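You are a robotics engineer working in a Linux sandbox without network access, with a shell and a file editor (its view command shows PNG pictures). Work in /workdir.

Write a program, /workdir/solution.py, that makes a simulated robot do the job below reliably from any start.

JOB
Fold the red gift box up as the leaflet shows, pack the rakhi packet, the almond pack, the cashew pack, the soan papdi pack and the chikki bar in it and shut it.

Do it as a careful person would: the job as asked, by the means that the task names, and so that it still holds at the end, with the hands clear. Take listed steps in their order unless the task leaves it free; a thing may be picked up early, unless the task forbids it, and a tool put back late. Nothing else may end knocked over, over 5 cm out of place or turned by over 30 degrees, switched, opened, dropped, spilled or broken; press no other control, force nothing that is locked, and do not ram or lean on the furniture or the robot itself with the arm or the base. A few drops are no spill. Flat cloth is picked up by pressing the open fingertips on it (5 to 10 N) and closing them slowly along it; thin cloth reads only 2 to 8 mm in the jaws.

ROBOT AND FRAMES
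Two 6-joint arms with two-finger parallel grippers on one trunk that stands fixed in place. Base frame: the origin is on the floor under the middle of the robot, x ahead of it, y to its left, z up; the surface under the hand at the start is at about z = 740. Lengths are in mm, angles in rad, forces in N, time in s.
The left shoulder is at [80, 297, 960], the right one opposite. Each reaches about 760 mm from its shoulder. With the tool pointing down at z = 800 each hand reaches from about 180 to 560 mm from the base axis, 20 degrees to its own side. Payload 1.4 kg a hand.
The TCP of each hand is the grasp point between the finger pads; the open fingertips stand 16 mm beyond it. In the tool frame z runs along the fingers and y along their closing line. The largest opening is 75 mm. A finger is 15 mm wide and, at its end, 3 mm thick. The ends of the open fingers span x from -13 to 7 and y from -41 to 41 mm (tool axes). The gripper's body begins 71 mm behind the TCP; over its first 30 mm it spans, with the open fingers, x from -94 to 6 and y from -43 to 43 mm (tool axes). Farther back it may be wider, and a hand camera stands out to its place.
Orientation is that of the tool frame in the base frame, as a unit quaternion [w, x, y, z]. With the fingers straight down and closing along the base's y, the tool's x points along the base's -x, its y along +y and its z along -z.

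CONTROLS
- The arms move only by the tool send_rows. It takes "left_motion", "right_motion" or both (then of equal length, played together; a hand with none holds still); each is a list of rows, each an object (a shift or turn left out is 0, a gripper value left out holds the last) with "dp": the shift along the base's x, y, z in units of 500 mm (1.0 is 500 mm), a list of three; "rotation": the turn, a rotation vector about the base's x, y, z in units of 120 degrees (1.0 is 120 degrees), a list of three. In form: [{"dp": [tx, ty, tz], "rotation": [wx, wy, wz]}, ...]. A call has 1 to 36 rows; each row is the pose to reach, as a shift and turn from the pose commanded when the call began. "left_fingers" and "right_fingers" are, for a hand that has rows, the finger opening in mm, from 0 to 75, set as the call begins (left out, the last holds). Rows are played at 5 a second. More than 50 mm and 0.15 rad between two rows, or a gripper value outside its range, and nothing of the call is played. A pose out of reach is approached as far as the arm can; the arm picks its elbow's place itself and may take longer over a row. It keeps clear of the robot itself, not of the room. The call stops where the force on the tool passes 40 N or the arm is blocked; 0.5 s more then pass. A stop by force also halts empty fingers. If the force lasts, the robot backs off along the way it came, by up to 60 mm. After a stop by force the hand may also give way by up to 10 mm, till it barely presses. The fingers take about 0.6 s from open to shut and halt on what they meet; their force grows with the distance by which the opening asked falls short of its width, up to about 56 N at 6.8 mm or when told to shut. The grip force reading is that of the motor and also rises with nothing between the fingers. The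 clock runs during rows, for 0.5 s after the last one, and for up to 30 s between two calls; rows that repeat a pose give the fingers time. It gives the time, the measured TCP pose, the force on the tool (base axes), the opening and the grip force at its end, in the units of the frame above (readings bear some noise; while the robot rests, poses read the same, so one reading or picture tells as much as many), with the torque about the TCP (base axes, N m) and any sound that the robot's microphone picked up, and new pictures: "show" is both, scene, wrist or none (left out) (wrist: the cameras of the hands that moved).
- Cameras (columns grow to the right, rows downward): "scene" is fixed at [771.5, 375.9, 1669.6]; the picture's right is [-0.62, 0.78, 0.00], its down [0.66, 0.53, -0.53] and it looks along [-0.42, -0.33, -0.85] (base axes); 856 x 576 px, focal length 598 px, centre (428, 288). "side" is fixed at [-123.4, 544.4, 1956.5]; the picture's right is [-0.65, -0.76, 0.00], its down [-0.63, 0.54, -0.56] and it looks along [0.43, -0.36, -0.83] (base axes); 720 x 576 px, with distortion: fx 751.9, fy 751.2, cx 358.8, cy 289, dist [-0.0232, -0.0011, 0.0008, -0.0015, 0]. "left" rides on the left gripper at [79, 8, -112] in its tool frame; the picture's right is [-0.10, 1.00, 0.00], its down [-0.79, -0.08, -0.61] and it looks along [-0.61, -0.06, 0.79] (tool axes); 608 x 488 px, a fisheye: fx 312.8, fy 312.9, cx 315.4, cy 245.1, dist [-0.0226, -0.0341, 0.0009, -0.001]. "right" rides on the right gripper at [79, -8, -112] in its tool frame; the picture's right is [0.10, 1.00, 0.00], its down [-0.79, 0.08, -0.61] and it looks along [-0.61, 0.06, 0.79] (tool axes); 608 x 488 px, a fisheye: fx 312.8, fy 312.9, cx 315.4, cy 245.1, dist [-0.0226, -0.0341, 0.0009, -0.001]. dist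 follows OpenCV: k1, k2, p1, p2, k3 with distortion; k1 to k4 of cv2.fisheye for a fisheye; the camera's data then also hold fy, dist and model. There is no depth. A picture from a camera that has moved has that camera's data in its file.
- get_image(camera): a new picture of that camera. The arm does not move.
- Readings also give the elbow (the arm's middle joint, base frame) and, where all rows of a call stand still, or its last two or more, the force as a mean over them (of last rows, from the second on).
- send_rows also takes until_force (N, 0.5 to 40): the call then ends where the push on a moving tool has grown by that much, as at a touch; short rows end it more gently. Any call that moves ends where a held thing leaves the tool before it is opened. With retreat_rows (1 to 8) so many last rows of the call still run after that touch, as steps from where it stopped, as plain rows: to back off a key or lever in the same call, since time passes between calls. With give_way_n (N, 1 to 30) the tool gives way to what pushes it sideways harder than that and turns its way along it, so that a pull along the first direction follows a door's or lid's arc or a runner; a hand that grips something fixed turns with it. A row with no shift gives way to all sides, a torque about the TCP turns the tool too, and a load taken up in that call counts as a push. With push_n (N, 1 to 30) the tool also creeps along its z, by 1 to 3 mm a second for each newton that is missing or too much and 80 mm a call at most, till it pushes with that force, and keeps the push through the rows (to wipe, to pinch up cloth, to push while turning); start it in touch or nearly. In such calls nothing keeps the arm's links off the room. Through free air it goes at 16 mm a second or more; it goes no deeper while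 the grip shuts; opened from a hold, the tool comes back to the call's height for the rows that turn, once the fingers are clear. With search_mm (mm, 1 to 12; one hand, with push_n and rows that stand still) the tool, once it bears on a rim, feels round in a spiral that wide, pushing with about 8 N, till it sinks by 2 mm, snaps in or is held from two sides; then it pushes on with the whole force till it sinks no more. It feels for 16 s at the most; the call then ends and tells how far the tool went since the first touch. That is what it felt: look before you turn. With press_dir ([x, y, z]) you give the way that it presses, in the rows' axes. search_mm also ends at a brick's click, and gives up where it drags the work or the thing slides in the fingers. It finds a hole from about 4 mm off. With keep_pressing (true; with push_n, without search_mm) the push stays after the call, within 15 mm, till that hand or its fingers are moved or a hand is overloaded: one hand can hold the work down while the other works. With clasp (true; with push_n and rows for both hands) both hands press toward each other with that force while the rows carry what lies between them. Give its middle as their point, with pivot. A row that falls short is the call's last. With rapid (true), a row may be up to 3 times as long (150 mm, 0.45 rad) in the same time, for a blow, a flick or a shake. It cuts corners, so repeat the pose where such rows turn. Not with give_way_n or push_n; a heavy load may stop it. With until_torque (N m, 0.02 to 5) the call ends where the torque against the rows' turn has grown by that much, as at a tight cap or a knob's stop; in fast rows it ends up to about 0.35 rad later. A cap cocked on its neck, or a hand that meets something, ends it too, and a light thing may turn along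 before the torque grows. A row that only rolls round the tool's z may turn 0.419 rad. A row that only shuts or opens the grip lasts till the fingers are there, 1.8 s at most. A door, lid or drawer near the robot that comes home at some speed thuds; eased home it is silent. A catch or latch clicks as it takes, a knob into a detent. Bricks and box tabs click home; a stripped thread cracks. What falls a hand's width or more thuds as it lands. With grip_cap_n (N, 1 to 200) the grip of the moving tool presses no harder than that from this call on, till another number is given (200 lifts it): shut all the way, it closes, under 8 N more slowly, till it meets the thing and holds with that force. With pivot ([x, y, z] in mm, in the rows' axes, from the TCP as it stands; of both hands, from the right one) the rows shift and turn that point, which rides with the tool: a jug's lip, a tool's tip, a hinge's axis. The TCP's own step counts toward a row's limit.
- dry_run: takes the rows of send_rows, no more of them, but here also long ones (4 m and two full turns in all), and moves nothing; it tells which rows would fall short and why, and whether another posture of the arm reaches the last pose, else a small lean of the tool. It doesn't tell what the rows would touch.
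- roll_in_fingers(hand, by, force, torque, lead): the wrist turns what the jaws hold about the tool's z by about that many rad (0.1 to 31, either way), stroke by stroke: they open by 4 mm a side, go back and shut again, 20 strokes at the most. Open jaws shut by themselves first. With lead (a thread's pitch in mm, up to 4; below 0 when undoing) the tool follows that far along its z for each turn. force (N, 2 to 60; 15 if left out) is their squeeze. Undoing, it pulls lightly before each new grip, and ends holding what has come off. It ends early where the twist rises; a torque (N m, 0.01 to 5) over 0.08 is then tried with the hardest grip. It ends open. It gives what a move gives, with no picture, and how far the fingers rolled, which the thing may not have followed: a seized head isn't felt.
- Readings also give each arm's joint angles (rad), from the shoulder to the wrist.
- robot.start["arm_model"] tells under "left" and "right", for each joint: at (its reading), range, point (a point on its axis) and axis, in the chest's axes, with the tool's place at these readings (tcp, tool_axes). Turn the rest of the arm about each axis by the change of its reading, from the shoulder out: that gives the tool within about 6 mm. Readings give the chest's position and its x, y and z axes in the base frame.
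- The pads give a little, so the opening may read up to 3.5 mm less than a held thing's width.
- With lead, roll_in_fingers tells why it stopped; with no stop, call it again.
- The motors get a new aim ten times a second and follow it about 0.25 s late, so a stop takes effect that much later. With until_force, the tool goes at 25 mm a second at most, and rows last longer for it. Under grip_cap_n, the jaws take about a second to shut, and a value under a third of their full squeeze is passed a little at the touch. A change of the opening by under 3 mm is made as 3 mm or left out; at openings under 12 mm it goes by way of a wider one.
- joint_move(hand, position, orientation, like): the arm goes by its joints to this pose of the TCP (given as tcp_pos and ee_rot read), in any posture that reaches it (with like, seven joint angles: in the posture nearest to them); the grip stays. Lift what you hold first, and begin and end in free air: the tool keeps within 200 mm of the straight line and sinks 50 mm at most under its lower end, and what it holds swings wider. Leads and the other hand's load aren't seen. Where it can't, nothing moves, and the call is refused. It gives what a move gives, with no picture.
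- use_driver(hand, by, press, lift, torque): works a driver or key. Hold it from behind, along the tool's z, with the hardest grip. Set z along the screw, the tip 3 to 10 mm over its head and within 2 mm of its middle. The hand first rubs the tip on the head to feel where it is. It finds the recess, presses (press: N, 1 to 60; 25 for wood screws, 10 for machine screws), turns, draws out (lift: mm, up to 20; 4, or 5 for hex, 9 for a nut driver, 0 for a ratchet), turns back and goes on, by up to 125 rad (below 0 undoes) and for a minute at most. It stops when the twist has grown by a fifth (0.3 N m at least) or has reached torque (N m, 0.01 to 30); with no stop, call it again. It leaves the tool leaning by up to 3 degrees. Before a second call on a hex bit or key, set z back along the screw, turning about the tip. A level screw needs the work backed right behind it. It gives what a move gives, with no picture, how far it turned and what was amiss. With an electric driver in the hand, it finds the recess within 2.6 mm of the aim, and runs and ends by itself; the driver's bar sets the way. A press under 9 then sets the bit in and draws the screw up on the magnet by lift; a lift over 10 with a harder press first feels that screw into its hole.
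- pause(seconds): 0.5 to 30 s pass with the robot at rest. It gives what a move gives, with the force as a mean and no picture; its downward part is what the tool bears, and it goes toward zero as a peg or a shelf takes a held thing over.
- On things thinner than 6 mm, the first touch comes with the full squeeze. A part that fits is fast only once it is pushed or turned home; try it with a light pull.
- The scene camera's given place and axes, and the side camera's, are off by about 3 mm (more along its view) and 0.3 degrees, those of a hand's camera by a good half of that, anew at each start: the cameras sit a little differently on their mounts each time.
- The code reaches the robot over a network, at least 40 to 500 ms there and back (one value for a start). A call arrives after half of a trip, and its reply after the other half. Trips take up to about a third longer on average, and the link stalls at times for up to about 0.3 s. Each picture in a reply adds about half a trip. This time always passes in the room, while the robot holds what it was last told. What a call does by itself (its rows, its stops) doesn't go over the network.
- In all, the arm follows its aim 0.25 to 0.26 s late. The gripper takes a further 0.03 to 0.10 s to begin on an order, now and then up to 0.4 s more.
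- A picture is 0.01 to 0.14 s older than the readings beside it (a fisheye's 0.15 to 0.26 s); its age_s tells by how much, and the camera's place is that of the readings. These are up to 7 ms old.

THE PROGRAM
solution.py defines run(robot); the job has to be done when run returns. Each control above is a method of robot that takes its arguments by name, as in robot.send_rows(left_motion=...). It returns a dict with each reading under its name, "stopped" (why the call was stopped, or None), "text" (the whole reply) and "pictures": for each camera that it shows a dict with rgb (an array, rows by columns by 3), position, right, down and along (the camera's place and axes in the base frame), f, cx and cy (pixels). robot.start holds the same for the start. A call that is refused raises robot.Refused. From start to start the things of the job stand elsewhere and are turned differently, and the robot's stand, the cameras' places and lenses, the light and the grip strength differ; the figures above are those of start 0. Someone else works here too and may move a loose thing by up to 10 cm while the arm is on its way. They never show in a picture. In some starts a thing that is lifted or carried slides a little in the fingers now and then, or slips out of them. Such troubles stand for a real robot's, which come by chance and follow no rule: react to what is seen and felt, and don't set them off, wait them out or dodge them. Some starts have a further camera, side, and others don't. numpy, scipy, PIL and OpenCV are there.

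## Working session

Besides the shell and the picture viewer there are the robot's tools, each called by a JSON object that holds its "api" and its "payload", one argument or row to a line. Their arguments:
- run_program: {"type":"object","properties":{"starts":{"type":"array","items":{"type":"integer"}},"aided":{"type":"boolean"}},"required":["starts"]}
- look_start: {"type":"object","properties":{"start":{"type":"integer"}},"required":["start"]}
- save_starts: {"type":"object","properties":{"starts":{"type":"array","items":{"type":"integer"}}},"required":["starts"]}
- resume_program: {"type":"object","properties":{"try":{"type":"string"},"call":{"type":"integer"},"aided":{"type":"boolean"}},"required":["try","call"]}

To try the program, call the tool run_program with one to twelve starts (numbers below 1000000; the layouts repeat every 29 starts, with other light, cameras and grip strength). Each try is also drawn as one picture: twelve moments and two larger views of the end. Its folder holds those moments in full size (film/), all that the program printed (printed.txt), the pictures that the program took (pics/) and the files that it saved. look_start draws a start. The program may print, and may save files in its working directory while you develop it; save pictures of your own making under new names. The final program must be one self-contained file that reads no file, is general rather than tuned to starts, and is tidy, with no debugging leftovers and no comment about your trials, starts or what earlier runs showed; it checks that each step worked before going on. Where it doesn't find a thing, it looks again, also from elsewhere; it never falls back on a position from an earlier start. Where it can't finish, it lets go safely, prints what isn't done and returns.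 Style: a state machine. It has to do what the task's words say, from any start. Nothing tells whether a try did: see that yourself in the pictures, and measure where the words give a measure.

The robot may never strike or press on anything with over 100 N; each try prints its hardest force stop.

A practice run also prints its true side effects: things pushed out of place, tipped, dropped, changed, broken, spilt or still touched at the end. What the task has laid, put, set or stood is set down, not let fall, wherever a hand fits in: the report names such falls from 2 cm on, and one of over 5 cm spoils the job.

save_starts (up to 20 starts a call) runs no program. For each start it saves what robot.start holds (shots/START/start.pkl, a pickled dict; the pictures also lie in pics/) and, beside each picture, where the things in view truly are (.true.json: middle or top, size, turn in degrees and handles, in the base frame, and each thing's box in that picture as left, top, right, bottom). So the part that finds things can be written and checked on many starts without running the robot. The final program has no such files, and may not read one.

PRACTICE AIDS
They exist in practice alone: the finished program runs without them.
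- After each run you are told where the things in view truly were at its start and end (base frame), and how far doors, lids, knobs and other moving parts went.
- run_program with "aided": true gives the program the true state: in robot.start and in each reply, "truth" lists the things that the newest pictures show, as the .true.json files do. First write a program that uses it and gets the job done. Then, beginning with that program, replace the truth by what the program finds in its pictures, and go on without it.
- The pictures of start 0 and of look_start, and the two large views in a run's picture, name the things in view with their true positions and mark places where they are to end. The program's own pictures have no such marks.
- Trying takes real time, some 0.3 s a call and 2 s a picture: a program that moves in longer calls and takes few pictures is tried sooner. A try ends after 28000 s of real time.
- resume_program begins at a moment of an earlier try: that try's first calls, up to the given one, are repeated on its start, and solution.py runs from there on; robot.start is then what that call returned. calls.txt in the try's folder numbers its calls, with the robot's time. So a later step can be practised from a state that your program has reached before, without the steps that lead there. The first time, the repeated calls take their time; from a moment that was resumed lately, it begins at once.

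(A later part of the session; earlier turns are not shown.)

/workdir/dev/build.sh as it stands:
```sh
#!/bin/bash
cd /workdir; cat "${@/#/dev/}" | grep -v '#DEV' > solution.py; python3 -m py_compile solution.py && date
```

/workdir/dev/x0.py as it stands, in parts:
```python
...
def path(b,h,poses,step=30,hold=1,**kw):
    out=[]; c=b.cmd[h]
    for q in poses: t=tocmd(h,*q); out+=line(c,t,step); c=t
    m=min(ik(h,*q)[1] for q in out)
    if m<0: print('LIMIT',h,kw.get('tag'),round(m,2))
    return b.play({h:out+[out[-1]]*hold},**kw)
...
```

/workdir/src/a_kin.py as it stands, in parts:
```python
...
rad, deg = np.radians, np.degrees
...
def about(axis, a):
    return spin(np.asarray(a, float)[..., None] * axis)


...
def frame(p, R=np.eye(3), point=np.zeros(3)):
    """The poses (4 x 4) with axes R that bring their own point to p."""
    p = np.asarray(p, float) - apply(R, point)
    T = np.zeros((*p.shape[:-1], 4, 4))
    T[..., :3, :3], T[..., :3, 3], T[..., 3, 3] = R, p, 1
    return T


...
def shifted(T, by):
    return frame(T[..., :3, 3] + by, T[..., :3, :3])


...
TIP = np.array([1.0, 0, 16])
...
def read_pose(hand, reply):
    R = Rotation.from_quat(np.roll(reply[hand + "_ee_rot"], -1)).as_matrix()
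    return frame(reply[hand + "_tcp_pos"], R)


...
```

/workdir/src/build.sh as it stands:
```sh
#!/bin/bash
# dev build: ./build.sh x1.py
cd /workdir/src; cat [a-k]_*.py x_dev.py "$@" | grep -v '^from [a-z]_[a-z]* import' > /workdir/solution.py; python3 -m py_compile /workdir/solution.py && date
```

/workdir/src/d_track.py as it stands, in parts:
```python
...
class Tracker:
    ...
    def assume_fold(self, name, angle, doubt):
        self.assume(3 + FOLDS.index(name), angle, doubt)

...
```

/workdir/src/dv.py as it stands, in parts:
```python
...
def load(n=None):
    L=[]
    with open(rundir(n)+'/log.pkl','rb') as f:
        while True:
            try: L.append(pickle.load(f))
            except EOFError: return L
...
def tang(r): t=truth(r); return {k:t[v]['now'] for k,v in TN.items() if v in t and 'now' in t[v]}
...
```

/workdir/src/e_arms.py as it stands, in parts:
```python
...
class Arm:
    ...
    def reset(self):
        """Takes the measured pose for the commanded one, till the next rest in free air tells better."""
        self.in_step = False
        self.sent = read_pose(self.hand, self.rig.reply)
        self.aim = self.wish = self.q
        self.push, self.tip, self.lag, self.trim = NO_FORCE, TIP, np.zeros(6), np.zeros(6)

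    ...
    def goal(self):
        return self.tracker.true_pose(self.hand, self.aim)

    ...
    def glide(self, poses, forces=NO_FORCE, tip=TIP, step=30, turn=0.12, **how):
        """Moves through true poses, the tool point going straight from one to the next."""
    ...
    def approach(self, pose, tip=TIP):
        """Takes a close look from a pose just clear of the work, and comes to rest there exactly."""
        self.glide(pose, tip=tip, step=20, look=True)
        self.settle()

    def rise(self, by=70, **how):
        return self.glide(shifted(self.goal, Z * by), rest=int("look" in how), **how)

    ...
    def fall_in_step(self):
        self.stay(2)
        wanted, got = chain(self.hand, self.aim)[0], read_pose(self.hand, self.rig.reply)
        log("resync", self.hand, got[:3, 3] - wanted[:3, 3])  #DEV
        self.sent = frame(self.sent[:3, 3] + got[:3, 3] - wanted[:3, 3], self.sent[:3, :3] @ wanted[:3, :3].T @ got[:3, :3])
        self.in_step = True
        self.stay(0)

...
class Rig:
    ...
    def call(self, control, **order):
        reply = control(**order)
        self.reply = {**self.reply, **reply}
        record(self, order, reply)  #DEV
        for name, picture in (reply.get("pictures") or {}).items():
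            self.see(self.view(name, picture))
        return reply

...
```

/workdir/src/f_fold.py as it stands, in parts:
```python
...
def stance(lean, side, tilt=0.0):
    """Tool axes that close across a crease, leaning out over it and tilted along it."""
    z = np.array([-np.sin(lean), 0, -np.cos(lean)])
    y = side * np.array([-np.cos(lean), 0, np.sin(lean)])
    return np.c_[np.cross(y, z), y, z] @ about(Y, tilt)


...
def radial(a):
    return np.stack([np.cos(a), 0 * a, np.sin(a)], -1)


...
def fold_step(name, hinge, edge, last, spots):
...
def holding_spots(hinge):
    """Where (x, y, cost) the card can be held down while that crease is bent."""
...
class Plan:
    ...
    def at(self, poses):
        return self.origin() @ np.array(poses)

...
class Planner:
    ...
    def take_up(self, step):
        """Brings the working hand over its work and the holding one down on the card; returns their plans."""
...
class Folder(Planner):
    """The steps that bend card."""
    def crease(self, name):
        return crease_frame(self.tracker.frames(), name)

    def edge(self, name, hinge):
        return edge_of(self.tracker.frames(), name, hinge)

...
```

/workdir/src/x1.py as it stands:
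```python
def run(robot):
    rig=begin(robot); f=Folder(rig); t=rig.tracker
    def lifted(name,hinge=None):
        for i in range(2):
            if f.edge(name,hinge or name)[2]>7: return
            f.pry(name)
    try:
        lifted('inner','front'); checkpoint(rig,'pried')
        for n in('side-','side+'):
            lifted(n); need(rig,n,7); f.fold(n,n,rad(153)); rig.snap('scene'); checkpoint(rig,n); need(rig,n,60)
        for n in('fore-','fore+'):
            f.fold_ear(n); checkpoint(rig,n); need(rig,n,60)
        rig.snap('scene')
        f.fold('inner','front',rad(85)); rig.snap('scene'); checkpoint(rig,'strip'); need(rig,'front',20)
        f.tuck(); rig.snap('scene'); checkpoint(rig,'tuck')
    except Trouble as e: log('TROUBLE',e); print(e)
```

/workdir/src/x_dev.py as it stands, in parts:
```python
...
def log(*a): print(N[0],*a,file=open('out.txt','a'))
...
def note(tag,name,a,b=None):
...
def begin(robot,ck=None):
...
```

{"api": "resume_program", "payload": {
  "try": "022_start12",
  "call": 81,
  "aided": true
}}

```text
start 12: the program ran to its end; ended at 277 s after 36 calls; force stops 0; side effects: gift is still touched; gift front is still touched; gift right side is still touched; picture: runs/023_start12/film.png
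truly, at the start (base frame, mm): red gift box middle [408.0, 62.0, 742.0], turned -170.0 degrees; rakhi packet middle [321.0, 450.0, 748.0], turned -17.0 degrees; red gift box inside top [408.0, 61.0, 743.0], turned -170.0 degrees; almond pack middle [437.0, 437.0, 750.0], turned -163.0 degrees; cashew pack middle [535.0, 453.0, 750.0], turned -93.0 degrees; soan papdi pack middle [339.0, 312.0, 750.0], turned -61.0 degrees; chikki bar middle [442.0, -360.0, 748.0], turned -114.0 degrees; red gift box inner wall middle [377.0, 232.0, 742.0], turned to 0.0 degrees (shut 90.0, open 0.0); red gift box right lid wing middle [333.0, -180.0, 742.0], turned to 0.0 degrees (shut 90.0, open 0.0); red gift box lid flap middle [466.0, -257.0, 742.0], turned to -0.0 degrees (shut 90.0, open 0.0); red gift box wall top middle [382.0, 203.0, 742.0], turned to -0.0 degrees (shut 90.0, open 0.0); red gift box front wall middle [387.0, 174.0, 742.0], turned to -0.0 degrees (shut 90.0, open 0.0); red gift box right front ear middle [262.0, 150.0, 742.0], turned to -0.0 degrees (shut 90.0, open 0.0); red gift box lid middle [448.0, -155.0, 741.0], turned to 0.1 degrees (shut 90.0, open 0.0); red gift box left front ear middle [513.0, 196.0, 742.0], turned to -0.0 degrees (shut 90.0, open 0.0); red gift box right back ear middle [302.0, -72.0, 742.0], turned to -0.0 degrees (shut 90.0, open 0.0)
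truly, at the end (base frame, mm): red gift box middle [401.0, 63.0, 741.0], turned -169.0 degrees; rakhi packet middle [321.0, 450.0, 748.0], turned -17.0 degrees; red gift box inside top [402.0, 61.0, 743.0], turned -169.0 degrees; almond pack middle [437.0, 437.0, 750.0], turned -163.0 degrees; cashew pack middle [535.0, 453.0, 750.0], turned -93.0 degrees; soan papdi pack middle [339.0, 312.0, 750.0], turned -61.0 degrees; chikki bar middle [442.0, -360.0, 748.0], turned -114.0 degrees; red gift box front wall middle [380.0, 174.0, 741.0], turned to 0.0 degrees (shut 90.0, open 0.0); red gift box right back ear middle [308.0, -70.0, 764.0], turned to -9.6 degrees (shut 90.0, open 0.0); red gift box right side middle [291.0, 41.0, 766.0], turned to 65.6 degrees (shut 90.0, open 0.0); red gift box wall top middle [374.0, 203.0, 742.0], turned to 5.3 degrees (shut 90.0, open 0.0); red gift box left front ear middle [486.0, 194.0, 767.0], turned to -0.8 degrees (shut 90.0, open 0.0); red gift box left side middle [507.0, 84.0, 767.0], turned to 76.8 degrees (shut 90.0, open 0.0); red gift box inner wall middle [368.0, 231.0, 751.0], turned to 13.6 degrees (shut 90.0, open 0.0); red gift box back wall middle [423.0, -48.0, 742.0], turned to 0.1 degrees (shut 90.0, open 0.0); red gift box right front ear middle [265.0, 150.0, 764.0], turned to -9.6 degrees (shut 90.0, open 0.0)
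truly, parts that move: red gift box inner wall turns from 90 (shut) to 0 (open) degrees: 0 at the start, -0.1 to 37.1 on the way, 13.6 at the end; red gift box right lid wing turns from 90 (shut) to 0 (open) degrees: 0 at the start, 0 to 0 on the way, 0 at the end; red gift box lid flap turns from 90 (shut) to 0 (open) degrees: -0 at the start, -0 to -0 on the way, -0 at the end; red gift box wall top turns from 90 (shut) to 0 (open) degrees: -0 at the start, -0 to 19.7 on the way, 5.3 at the end; red gift box front wall turns from 90 (shut) to 0 (open) degrees: -0 at the start, -0.3 to 0.5 on the way, 0 at the end; red gift box right front ear turns from 90 (shut) to 0 (open) degrees: -0 at the start, -28 to 0.4 on the way, -9.6 at the end; red gift box lid turns from 90 (shut) to 0 (open) degrees: 0.1 at the start, -0.1 to 0.1 on the way, -0.1 at the end; red gift box left front ear turns from 90 (shut) to 0 (open) degrees: -0 at the start, -4.5 to 0.3 on the way, -0.8 at the end
```

```bash
cd /workdir/runs; cut -c1-190 $(ls -d * | tail -1)/out.txt
```

```text
81 t=180 FOLD SIDE+  right score 1.44 at [88. 61. 66.] z [0.05, 0.52, -0.85] x [0.3, -0.8, -0.5] | left score 2.48 at [-37. -61.  20.] z [0.26, -0.04, -0.97] x [-1.0, 0.1, -0.3] gap 36
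85 see right 0.82 143 [-0.9  0.1] 0.1 
85    settle right [-0.4  0.1  0.2] [ 0.1 -0.1 -0.   0.1 -0.  -0. ]
88   at [-41.1  58.4  30.2] aim [-32.9  58.   27.6] w 74.9 g 0.1 F [5. 0. 5.] side+=142 fore+=-17 aft+=-17 [402.0, 63.0] -169.0
90 see scene 0.96 188 [-0.8  0. ] 0.1 
90   REST [21.  59.3 37.8] aim [20.2 58.  37.9] w 74.9 g 0.0 F [-1. -1. -0.] side+=81 fore+=-10 aft+=-10 [402.0, 63.0] -169.0
93   held [-55.6  67.5  23.6] aim [-32.9  58.   27.6] w 74.9 g 0.0 F [1. 0. 1.] side+=81 aft+=-10 [402.0, 63.0] -169.0
95 see scene 0.93 187 [-0.8  0.1] 0.1 side+=81/66
95   REST [14.2 59.  40.5] aim [20.2 58.  38. ] w 74.9 g 0.1 F [-5. -1. -1.] side+=66 fore+=-10 aft+=-10 [402.0, 63.0] -169.0
104   x3 [13.9 58.2 40.3] aim [14.7 58.  40.4] w 74.9 g 0.1 F [-3. -1. -0.] side+=66 fore+=-10 aft+=-10 [401.0, 63.0] -169.0
106 see scene 0.97 189 [0.1 0. ] 0.1 
106   REST [14.4 58.7 40.2] aim [20.2 58.  37.9] w 74.9 g 0.1 F [-3. -0. -1.] side+=66 fore+=-10 aft+=-10 [401.0, 63.0] -169.0
108   F10 [-64.9  75.3  13.1] aim [-35.2  58.   24.7] w 74.9 g 0.1 F [2. 0. 1.] side+=66 aft+=-10 [401.0, 63.0] -169.0
109   F15 [-66.4  84.7   1.4] aim [-38.   58.   20.2] w 74.9 g 0.1 F [ 1. -0.  4.] side+=66 aft+=-10 [401.0, 63.0] -169.0
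110   F20 [-66.1  85.6  -0.5] aim [-39.9  58.   16.1] w 74.9 g 0.0 F [ 4.  0. 11.] side+=66 aft+=-10 [401.0, 63.0] -169.0
111   F25 [-65.6  86.3  -2.3] aim [-40.9  58.   13.3] w 74.9 g 0.1 F [ 5. -1. 18.] side+=66 aft+=-10 [401.0, 63.0] -169.0
112   F29 [-64.7  86.6  -3.6] aim [-41.7  58.   10.4] w 74.9 g 0.0 F [ 5. -1. 25.] side+=67 aft+=-10 [401.0, 63.0] -169.0
115 see scene 0.97 189 [ 0.1 -0. ] 0.1 
115   REST [13.8 58.9 39.4] aim [20.2 58.  37.9] w 74.9 g 0.0 F [-3.  0.  0.] side+=66 fore+=-10 aft+=-10 [401.0, 63.0] -169.0
117 see scene 0.97 189 [ 0.1 -0.1] 0.1 
117   later [14.3 58.9 39.2] aim [20.2 58.  37.9] w 74.9 g 0.0 F [-2. -0. -1.] side+=66 fore+=-10 aft+=-10 [401.0, 63.0] -169.0
```

```bash
cd /workdir/src; cat > x2.py <<'E'
def run(robot):
    rig=begin(robot,'/workdir/runs/022_start12/ck_side+.pkl'); f=Folder(rig); t=rig.tracker
    name='side+'
    try:
        plan,holder=f.take_up(fold_step(name,name,f.edge(name,name),rad(150),holding_spots(name))); arm=plan.arm
        poses=lambda p: plan.at(frame(p+Y*plan.along,plan.R,plan.tip))
        arm.approach(plan.at(shifted(plan.poses[1],Z*14)),plan.tip)
        C=f.crease(name)[:3,:3]
        def go(a,F,r=35,**k): arm.glide(poses(r*radial(rad(np.array(a,float)))),(F*radial(rad(np.array(a,float))+np.pi/2))@C.T,plan.tip,step=8,**{'rest':0,**k})
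        def show(tag): note(tag,name,arm,plan.tip)
        def release(): go([130,110,90,70,58],0); show('REST')
        go([58],0)
        go([80,100,120,135],3); go([140],6); show('at'); rig.call(robot.pause,seconds=25); show('held'); release()
        for i in range(3): go([80,100,120,135],3); go([142],7); show('at'); go([120,90,70],0)
        release()
        go([80,100,120,135],3)
        for a,F in((145,10),(152,15),(158,20),(162,25),(166,29)): go([a],F,40); show(f'F{F}')
        go([150],5,40); release()
        rig.call(robot.pause,seconds=15); show('later')
    except Trouble as e: log('TROUBLE',e); print(e)
E
./build.sh x2.py
```

```text
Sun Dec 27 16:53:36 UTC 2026
```

{"api": "resume_program", "payload": {
  "try": "022_start12",
  "call": 81,
  "aided": true
}}

```text
start 12: the program ran to its end; ended at 269 s after 28 calls; force stops 0; side effects: gift is still touched; gift front is still touched; picture: runs/024_start12/film.png
truly, at the start (base frame, mm): red gift box middle [408.0, 62.0, 742.0], turned -170.0 degrees; rakhi packet middle [321.0, 450.0, 748.0], turned -17.0 degrees; red gift box inside top [408.0, 61.0, 743.0], turned -170.0 degrees; almond pack middle [437.0, 437.0, 750.0], turned -163.0 degrees; cashew pack middle [535.0, 453.0, 750.0], turned -93.0 degrees; soan papdi pack middle [339.0, 312.0, 750.0], turned -61.0 degrees; chikki bar middle [442.0, -360.0, 748.0], turned -114.0 degrees; red gift box inner wall middle [377.0, 232.0, 742.0], turned to 0.0 degrees (shut 90.0, open 0.0); red gift box right lid wing middle [333.0, -180.0, 742.0], turned to 0.0 degrees (shut 90.0, open 0.0); red gift box lid flap middle [466.0, -257.0, 742.0], turned to -0.0 degrees (shut 90.0, open 0.0); red gift box wall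 top middle [382.0, 203.0, 742.0], turned to -0.0 degrees (shut 90.0, open 0.0); red gift box front wall middle [387.0, 174.0, 742.0], turned to -0.0 degrees (shut 90.0, open 0.0); red gift box right front ear middle [262.0, 150.0, 742.0], turned to -0.0 degrees (shut 90.0, open 0.0); red gift box lid middle [448.0, -155.0, 741.0], turned to 0.1 degrees (shut 90.0, open 0.0); red gift box left front ear middle [513.0, 196.0, 742.0], turned to -0.0 degrees (shut 90.0, open 0.0); red gift box right back ear middle [302.0, -72.0, 742.0], turned to -0.0 degrees (shut 90.0, open 0.0)
truly, at the end (base frame, mm): red gift box middle [402.0, 63.0, 741.0], turned -169.0 degrees; rakhi packet middle [321.0, 450.0, 748.0], turned -17.0 degrees; red gift box inside top [402.0, 61.0, 743.0], turned -169.0 degrees; almond pack middle [437.0, 437.0, 750.0], turned -163.0 degrees; cashew pack middle [535.0, 453.0, 750.0], turned -93.0 degrees; soan papdi pack middle [339.0, 312.0, 750.0], turned -61.0 degrees; chikki bar middle [442.0, -360.0, 748.0], turned -114.0 degrees; red gift box right back ear middle [306.0, -64.0, 769.0], turned to -40.5 degrees (shut 90.0, open 0.0); red gift box front wall middle [380.0, 174.0, 741.0], turned to 0.0 degrees (shut 90.0, open 0.0); red gift box right side middle [304.0, 43.0, 768.0], turned to 92.7 degrees (shut 90.0, open 0.0); red gift box wall top middle [374.0, 203.0, 742.0], turned to 5.3 degrees (shut 90.0, open 0.0); red gift box left front ear middle [486.0, 194.0, 767.0], turned to -0.8 degrees (shut 90.0, open 0.0); red gift box left side middle [508.0, 84.0, 767.0], turned to 76.8 degrees (shut 90.0, open 0.0); red gift box inner wall middle [369.0, 231.0, 751.0], turned to 13.6 degrees (shut 90.0, open 0.0); red gift box back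 wall middle [424.0, -48.0, 742.0], turned to 0.1 degrees (shut 90.0, open 0.0); red gift box right front ear middle [264.0, 143.0, 769.0], turned to -40.6 degrees (shut 90.0, open 0.0)
truly, parts that move: red gift box inner wall turns from 90 (shut) to 0 (open) degrees: 0 at the start, 0 to 13.6 on the way, 13.6 at the end; red gift box right lid wing turns from 90 (shut) to 0 (open) degrees: 0 at the start, 0 to 0 on the way, 0 at the end; red gift box lid flap turns from 90 (shut) to 0 (open) degrees: -0 at the start, -0 to -0 on the way, -0 at the end; red gift box wall top turns from 90 (shut) to 0 (open) degrees: -0 at the start, -0 to 5.3 on the way, 5.3 at the end; red gift box front wall turns from 90 (shut) to 0 (open) degrees: -0 at the start, -0 to -0 on the way, 0 at the end; red gift box right front ear turns from 90 (shut) to 0 (open) degrees: -0 at the start, -78.8 to -0 on the way, -40.6 at the end; red gift box lid turns from 90 (shut) to 0 (open) degrees: 0.1 at the start, 0.1 to 0.1 on the way, 0.1 at the end; red gift box left front ear turns from 90 (shut) to 0 (open) degrees: -0 at the start, -0.9 to -0 on the way, -0.8 at the end
```

```bash
cd /workdir/runs; cut -c1-190 $(ls -d * | tail -1)/out.txt
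```

```text
81 t=180 FOLD SIDE+  right score 1.44 at [88. 61. 66.] z [0.05, 0.52, -0.85] x [0.3, -0.8, -0.5] | left score 2.48 at [-37. -61.  20.] z [0.26, -0.04, -0.97] x [-1.0, 0.1, -0.3] gap 36
85 see right 0.82 144 [-0.9  0.1] 0.1 
85    settle right [-0.1  0.3  0.1] [ 0.1  0.  -0.1  0.1 -0.  -0. ]
88   at [-29.5  58.6  22.6] aim [-26.8  58.   22.5] w 74.9 g 1.0 F [6. 1. 5.] side+=140 fore+=-13 aft+=-13 [402.0, 63.0] -169.0
89   held [-30.4  58.8  22.4] aim [-26.8  58.   22.5] w 74.9 g 0.6 F [ 6. -0.  5.] side+=141 fore+=-15 aft+=-15 [402.0, 63.0] -169.0
90   REST [19.4 59.4 29. ] aim [18.6 58.  29.7] w 74.9 g 0.0 F [-2. -2. -1.] side+=81 fore+=-10 aft+=-10 [402.0, 63.0] -169.0
92   at [-32.2  59.6  22.7] aim [-27.6  58.   21.6] w 74.9 g 0.3 F [ 6. -1.  6.] side+=142 fore+=-16 aft+=-16 [402.0, 63.0] -169.0
95   at [-31.4  60.8  21.9] aim [-27.6  58.   21.6] w 74.9 g 0.3 F [7. 1. 6.] side+=142 fore+=-16 aft+=-16 [402.0, 63.0] -169.0
98   at [-32.5  59.   22.7] aim [-27.6  58.   21.6] w 74.9 g 0.2 F [3. 0. 6.] side+=142 fore+=-17 aft+=-17 [402.0, 63.0] -169.0
100   REST [18.6 58.8 29.3] aim [18.6 58.  29.7] w 74.9 g 0.1 F [-3. -2. -1.] side+=82 fore+=-10 aft+=-10 [402.0, 63.0] -169.0
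102   F10 [-32.9  59.1  20.7] aim [-32.8  58.   22.9] w 74.9 g 0.2 F [10.  1.  8.] side+=143 fore+=-20 aft+=-20 [402.0, 63.0] -169.0
103   F15 [-34.5  59.6  17.4] aim [-35.3  58.   18.8] w 74.9 g 0.0 F [ 9. -1. 15.] side+=147 fore+=-29 aft+=-28 [402.0, 63.0] -169.0
104   F20 [-35.6  60.3  13.8] aim [-37.1  58.   15. ] w 74.9 g 0.4 F [ 8. -1. 20.] side+=152 fore+=-45 aft+=-45 [402.0, 63.0] -169.0
105   F25 [-37.4  60.9   7.4] aim [-38.   58.   12.4] w 74.9 g 0.2 F [ 9. -2. 24.] side+=161 fore+=-78 aft+=-78 [402.0, 63.0] -169.0
106   F29 [-35.5  61.7   3.5] aim [-38.8  58.    9.7] w 74.9 g 0.1 F [ 7. -3. 29.] side+=162 fore+=-79 aft+=-79 [402.0, 63.0] -169.0
108   REST [19.6 58.6 28.5] aim [18.6 58.  29.7] w 74.9 g 0.0 F [-3. -0. -1.] side+=93 fore+=-41 aft+=-41 [402.0, 63.0] -169.0
109   later [20.5 58.7 28.6] aim [18.6 58.  29.7] w 74.9 g 0.1 F [-1.  0. -0.] side+=93 fore+=-41 aft+=-40 [402.0, 63.0] -169.0
```

```bash
cd /workdir/src; cat > x2.py <<'E'
def run(robot):
    rig=begin(robot,'/workdir/runs/022_start12/ck_side+.pkl'); f=Folder(rig); t=rig.tracker
    name='side+'; arm=rig.arms[1]; arm.reset(); t.assume_fold(name,rad(93),.01)
    try:
        arm.rise(50); arm.fall_in_step()
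        C=f.crease(name); R=C[:3,:3].T@arm.goal[:3,:3]; s=1 if R[0,1]<0 else -1
        def pose(a,up=0): return C@frame(32*radial(rad(np.array(a,float)))+Y*58+Z*up,stance(rad(a-90)*-.3,s,np.arcsin(-R[2,0])*0+np.sign(-R[2,0])*0) @ about(Y,-np.arcsin(R[2,0])),TIP)
        arm.glide(pose(90,45),fingers=30); arm.glide(pose(90),step=10)
        for a in (62,85,50,80,105,85,35,70,105,85,115,88,125,90):
            arm.glide(pose(a),step=6,rest=0); note(f'a{a}',name,arm,TIP)
    except Trouble as e: log('TROUBLE',e); print(e)
E
./build.sh x2.py; tail -3 ../runs/024_start12/calls.txt
```

```text
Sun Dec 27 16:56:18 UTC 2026
107 250.6 s send_rows
108 253.2 s send_rows
109 268.9 s pause
```

```bash
cd /workdir/src; sed -i 's/stance(rad(a-90)\*-.3,s,np.arcsin(-R\[2,0\])\*0+np.sign(-R\[2,0\])\*0) @ about(Y,-np.arcsin(R\[2,0\]))/stance(0.,s,np.arcsin(R[2,0]))/' x2.py; grep -n stance x2.py; ./build.sh x2.py
```

```text
7:        def pose(a,up=0): return C@frame(32*radial(rad(np.array(a,float)))+Y*58+Z*up,stance(0.,s,np.arcsin(R[2,0])),TIP)
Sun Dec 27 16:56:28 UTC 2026
```

{"api": "resume_program", "payload": {
  "try": "024_start12",
  "call": 108,
  "aided": true
}}

```text
start 12: the program ran to its end; ended at 279 s after 19 calls; force stops 0; side effects: gift is still touched; gift front is still touched; picture: runs/025_start12/film.png
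truly, at the start (base frame, mm): red gift box middle [408.0, 62.0, 742.0], turned -170.0 degrees; rakhi packet middle [321.0, 450.0, 748.0], turned -17.0 degrees; red gift box inside top [408.0, 61.0, 743.0], turned -170.0 degrees; almond pack middle [437.0, 437.0, 750.0], turned -163.0 degrees; cashew pack middle [535.0, 453.0, 750.0], turned -93.0 degrees; soan papdi pack middle [339.0, 312.0, 750.0], turned -61.0 degrees; chikki bar middle [442.0, -360.0, 748.0], turned -114.0 degrees; red gift box inner wall middle [377.0, 232.0, 742.0], turned to 0.0 degrees (shut 90.0, open 0.0); red gift box right lid wing middle [333.0, -180.0, 742.0], turned to 0.0 degrees (shut 90.0, open 0.0); red gift box lid flap middle [466.0, -257.0, 742.0], turned to -0.0 degrees (shut 90.0, open 0.0); red gift box wall top middle [382.0, 203.0, 742.0], turned to -0.0 degrees (shut 90.0, open 0.0); red gift box front wall middle [387.0, 174.0, 742.0], turned to -0.0 degrees (shut 90.0, open 0.0); red gift box right front ear middle [262.0, 150.0, 742.0], turned to -0.0 degrees (shut 90.0, open 0.0); red gift box lid middle [448.0, -155.0, 741.0], turned to 0.1 degrees (shut 90.0, open 0.0); red gift box left front ear middle [513.0, 196.0, 742.0], turned to -0.0 degrees (shut 90.0, open 0.0); red gift box right back ear middle [302.0, -72.0, 742.0], turned to -0.0 degrees (shut 90.0, open 0.0)
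truly, at the end (base frame, mm): red gift box middle [402.0, 63.0, 741.0], turned -169.0 degrees; rakhi packet middle [321.0, 450.0, 748.0], turned -17.0 degrees; red gift box inside top [402.0, 61.0, 743.0], turned -169.0 degrees; almond pack middle [437.0, 437.0, 750.0], turned -163.0 degrees; cashew pack middle [535.0, 453.0, 750.0], turned -93.0 degrees; soan papdi pack middle [339.0, 312.0, 750.0], turned -61.0 degrees; chikki bar middle [442.0, -360.0, 748.0], turned -114.0 degrees; red gift box right back ear middle [305.0, -64.0, 768.0], turned to -40.5 degrees (shut 90.0, open 0.0); red gift box front wall middle [380.0, 174.0, 741.0], turned to 0.0 degrees (shut 90.0, open 0.0); red gift box right side middle [303.0, 43.0, 768.0], turned to 90.9 degrees (shut 90.0, open 0.0); red gift box wall top middle [374.0, 203.0, 742.0], turned to 5.3 degrees (shut 90.0, open 0.0); red gift box left front ear middle [486.0, 194.0, 767.0], turned to -0.8 degrees (shut 90.0, open 0.0); red gift box left side middle [508.0, 84.0, 767.0], turned to 76.8 degrees (shut 90.0, open 0.0); red gift box inner wall middle [369.0, 231.0, 751.0], turned to 13.6 degrees (shut 90.0, open 0.0); red gift box back wall middle [424.0, -48.0, 742.0], turned to 0.1 degrees (shut 90.0, open 0.0); red gift box right front ear middle [264.0, 143.0, 768.0], turned to -40.5 degrees (shut 90.0, open 0.0)
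truly, parts that move: red gift box inner wall turns from 90 (shut) to 0 (open) degrees: 0 at the start, 0 to 13.6 on the way, 13.6 at the end; red gift box right lid wing turns from 90 (shut) to 0 (open) degrees: 0 at the start, 0 to 0 on the way, 0 at the end; red gift box lid flap turns from 90 (shut) to 0 (open) degrees: -0 at the start, -0 to -0 on the way, -0 at the end; red gift box wall top turns from 90 (shut) to 0 (open) degrees: -0 at the start, -0 to 5.3 on the way, 5.3 at the end; red gift box front wall turns from 90 (shut) to 0 (open) degrees: -0 at the start, -0 to -0 on the way, 0 at the end; red gift box right front ear turns from 90 (shut) to 0 (open) degrees: -0 at the start, -78.8 to -0 on the way, -40.5 at the end; red gift box lid turns from 90 (shut) to 0 (open) degrees: 0.1 at the start, 0.1 to 0.1 on the way, 0.1 at the end; red gift box left front ear turns from 90 (shut) to 0 (open) degrees: -0 at the start, -0.9 to -0 on the way, -0.8 at the end
```

```bash
cd /workdir/runs; cut -c1-190 $(ls -d * | tail -1)/out.txt
```

```text
83 resync right [ 1.  -0.8  3.5]
87   a62 [14.  56.  27.6] aim [15.1 58.  28.3] w 30.4 g 0.1 F [-2.  1. -1.] side+=90 fore+=-41 aft+=-40 [402.0, 63.0] -169.0
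88   a85 [ 3.7 56.6 31.4] aim [ 2.8 58.  31.9] w 30.4 g 0.0 F [2. 0. 1.] side+=90 fore+=-41 aft+=-40 [402.0, 63.0] -169.0
89   a50 [16.8 56.8 26. ] aim [20.6 58.  24.5] w 30.4 g 0.1 F [-3. -0. -1.] side+=84 fore+=-41 aft+=-40 [402.0, 63.0] -169.0
90   a80 [ 6.4 57.2 31.5] aim [ 5.6 58.  31.5] w 30.4 g 0.1 F [ 2. -0.  0.] side+=84 fore+=-41 aft+=-40 [402.0, 63.0] -169.0
91   a105 [-7.6 56.5 31.1] aim [-8.3 58.  30.9] w 30.4 g 0.0 F [4. 1. 2.] side+=84 fore+=-41 aft+=-40 [402.0, 63.0] -169.0
92   a85 [ 1.9 57.9 31.7] aim [ 2.8 58.  31.9] w 30.4 g 0.1 F [-4. -1. -1.] side+=84 fore+=-41 aft+=-40 [402.0, 63.0] -169.0
93   a35 [17.2 55.6 21.1] aim [26.2 58.  18.4] w 30.4 g 0.8 F [-2.  0.  1.] side+=83 fore+=-41 aft+=-40 [402.0, 63.0] -169.0
94   a70 [11.1 56.6 30. ] aim [11.  58.  30.1] w 30.4 g 0.0 F [2. 1. 0.] side+=83 fore+=-41 aft+=-40 [402.0, 63.0] -169.0
95   a105 [-7.6 56.  30.5] aim [-8.3 58.  30.9] w 30.4 g 0.0 F [2. 0. 1.] side+=83 fore+=-40 aft+=-40 [402.0, 63.0] -169.0
96   a85 [ 2.9 57.  30.1] aim [ 2.8 58.  31.9] w 30.4 g 0.0 F [-2. -0. -2.] side+=83 fore+=-40 aft+=-40 [402.0, 63.0] -169.0
97   a115 [-11.1  56.   28.9] aim [-13.5  58.   29. ] w 30.4 g 0.4 F [3. 0. 1.] side+=86 fore+=-40 aft+=-40 [402.0, 63.0] -169.0
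98   a88 [ 0.6 56.7 31.9] aim [ 1.1 58.  32. ] w 30.4 g 0.1 F [-3.  0. -1.] side+=86 fore+=-40 aft+=-40 [402.0, 63.0] -169.0
99   a125 [-14.5  56.6  25.8] aim [-18.3  58.   26.2] w 30.4 g 0.6 F [5. 2. 1.] side+=90 fore+=-40 aft+=-40 [402.0, 63.0] -169.0
100   a90 [ 0.4 56.2 31.4] aim [ 0. 58. 32.] w 30.4 g 0.0 F [-2. -1. -1.] side+=91 fore+=-40 aft+=-40 [402.0, 63.0] -169.0
```

```bash
cd /workdir/src; cat > /tmp/q.py <<'E'
import sys; sys.path.insert(0,'/workdir/src')
from dv import *
for run,rs in (('22_6',[(5,10),(18,23),(30,35),(61,65)]),('22_12',[(29,34),(59,64)])):
  L=load(run)
  for a,b in rs:
    for d in L[a:b]:
        T=read_pose('left',d); print(d['n'],T[:3,3],T[:3,2].round(2).tolist(),d['left_contact_force'],d['left_gripper_width'],d['left_finger_force'],{k:v for k,v in tang(d).items() if k in('side-','side+','inner','top') and abs(v)>1})
    print()
E
python3 /tmp/q.py
```

```text
6 [412.4 230.  749.9] [0.09, -0.05, -0.99] [3.0, -1.4, 25.7] 57.7 11.9 {}
7 [413.3 220.6 756.2] [0.1, 0.12, -0.99] [1.9, 1.6, 24.4] 57.4 9.4 {'top': 6.0, 'inner': 5.4}
8 [412.  214.3 759.7] [0.12, 0.25, -0.96] [0.9, 0.2, 24.8] 57.1 7.2 {'top': 10.8, 'inner': 10.3}
9 [410.  208.1 761.4] [0.13, 0.4, -0.91] [1.9, 0.6, 25.7] 52.9 14.6 {'top': 10.7, 'inner': 19.3}
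10 [407.7 202.2 761.9] [0.14, 0.53, -0.83] [2.0, 0.7, 26.9] 52.1 10.5 {'top': 10.2, 'inner': 29.8}

19 [412.8 226.  750.1] [0.09, -0.04, -1.0] [2.1, 0.4, 26.6] 60.5 9.3 {'inner': 8.9}
20 [411.4 218.4 756. ] [0.1, 0.14, -0.99] [3.6, 0.3, 25.6] 58.0 12.0 {'top': 4.8, 'inner': 17.5}
21 [412.2 211.3 760.1] [0.11, 0.27, -0.96] [1.9, -0.1, 24.5] 57.4 7.6 {'top': 8.8, 'inner': 23.4}
22 [410.5 205.6 761.7] [0.12, 0.42, -0.9] [0.0, 1.1, 25.1] 54.3 7.6 {'top': 12.2, 'inner': 30.2}
23 [408.4 201.4 761.3] [0.13, 0.56, -0.82] [0.8, 1.1, 25.4] 48.2 8.8 {'top': 5.5, 'inner': 44.8}

31 [536.3  92.8 751.8] [0.05, -0.01, -1.0] [1.8, -0.1, 24.8] 60.2 12.1 {'inner': 17.7}
32 [528.9  93.4 762.5] [0.23, -0.05, -0.97] [5.1, -1.4, 21.9] 59.6 8.9 {'inner': 17.7, 'side-': 13.4}
33 [523.   94.1 771.5] [0.38, -0.06, -0.92] [3.3, -1.6, 17.6] 58.8 10.6 {'inner': 17.7, 'side-': 24.1}
34 [517.   93.8 778.3] [0.51, -0.08, -0.85] [2.1, 0.0, 16.9] 58.0 5.7 {'inner': 17.7, 'side-': 34.0}
35 [510.6  94.8 783.4] [0.65, -0.1, -0.76] [0.1, -0.5, 15.7] 49.8 0.0 {'inner': 17.7, 'side-': 14.9}

62 [278.5 106.5 756. ] [0.09, -0.08, -0.99] [1.5, -1.2, 25.4] 61.9 8.8 {'inner': 17.6}
63 [287.8 109.4 758.3] [-0.09, -0.04, -0.99] [-1.1, -1.7, 24.0] 59.6 13.0 {'inner': 17.6, 'side+': 14.1}
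64 [294.3 110.5 759.7] [-0.23, -0.02, -0.97] [-0.3, -1.0, 23.7] 58.8 8.2 {'inner': 17.6, 'side+': 24.5}
65 [299.9 111.9 757.5] [-0.37, 0.01, -0.93] [0.5, 0.1, 24.0] 49.8 0.1 {'inner': 17.6, 'side+': 9.1}

30 [514.5 134.3 752.3] [-0.01, -0.01, -1.0] [2.1, -0.2, 26.5] 61.1 11.7 {'top': 4.9, 'inner': 13.6}
31 [509.7 133.4 760.4] [0.19, 0.01, -0.98] [3.8, -1.3, 23.5] 60.4 8.5 {'top': 4.9, 'inner': 13.6, 'side-': 14.0}
32 [504.3 132.5 765.2] [0.32, 0.03, -0.95] [3.1, -0.6, 23.5] 59.7 10.2 {'top': 4.9, 'inner': 13.6, 'side-': 23.9}
33 [498.1 131.4 768.4] [0.46, 0.06, -0.89] [2.3, 0.6, 23.4] 58.4 9.6 {'top': 4.9, 'inner': 13.6, 'side-': 34.1}
34 [492.6 130.3 771.9] [0.59, 0.09, -0.81] [1.9, -1.1, 21.6] 56.8 7.1 {'top': 4.9, 'inner': 13.6, 'side-': 44.1}

60 [261.3  88.2 755.5] [0.08, -0.01, -1.0] [-0.2, -1.9, 25.5] 61.7 6.3 {'top': 5.2, 'inner': 13.6}
61 [268.4  88.8 761.6] [-0.12, -0.04, -0.99] [-1.7, -0.4, 26.3] 61.1 9.3 {'top': 5.2, 'inner': 13.6, 'side+': 13.7}
62 [272.9  90.7 764.7] [-0.26, -0.06, -0.96] [-2.2, -1.2, 24.7] 60.1 5.9 {'top': 5.2, 'inner': 13.6, 'side+': 24.2, 'side-': 76.9}
63 [278.4  93.  766.8] [-0.41, -0.08, -0.91] [-1.5, 1.0, 26.1] 59.1 10.8 {'top': 5.2, 'inner': 13.6, 'side+': 35.5, 'side-': 76.9}
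64 [283.4  95.7 767.8] [-0.54, -0.1, -0.83] [-0.9, 0.2, 25.7] 57.1 7.1 {'top': 5.2, 'inner': 13.6, 'side+': 45.7, 'side-': 76.9}
```

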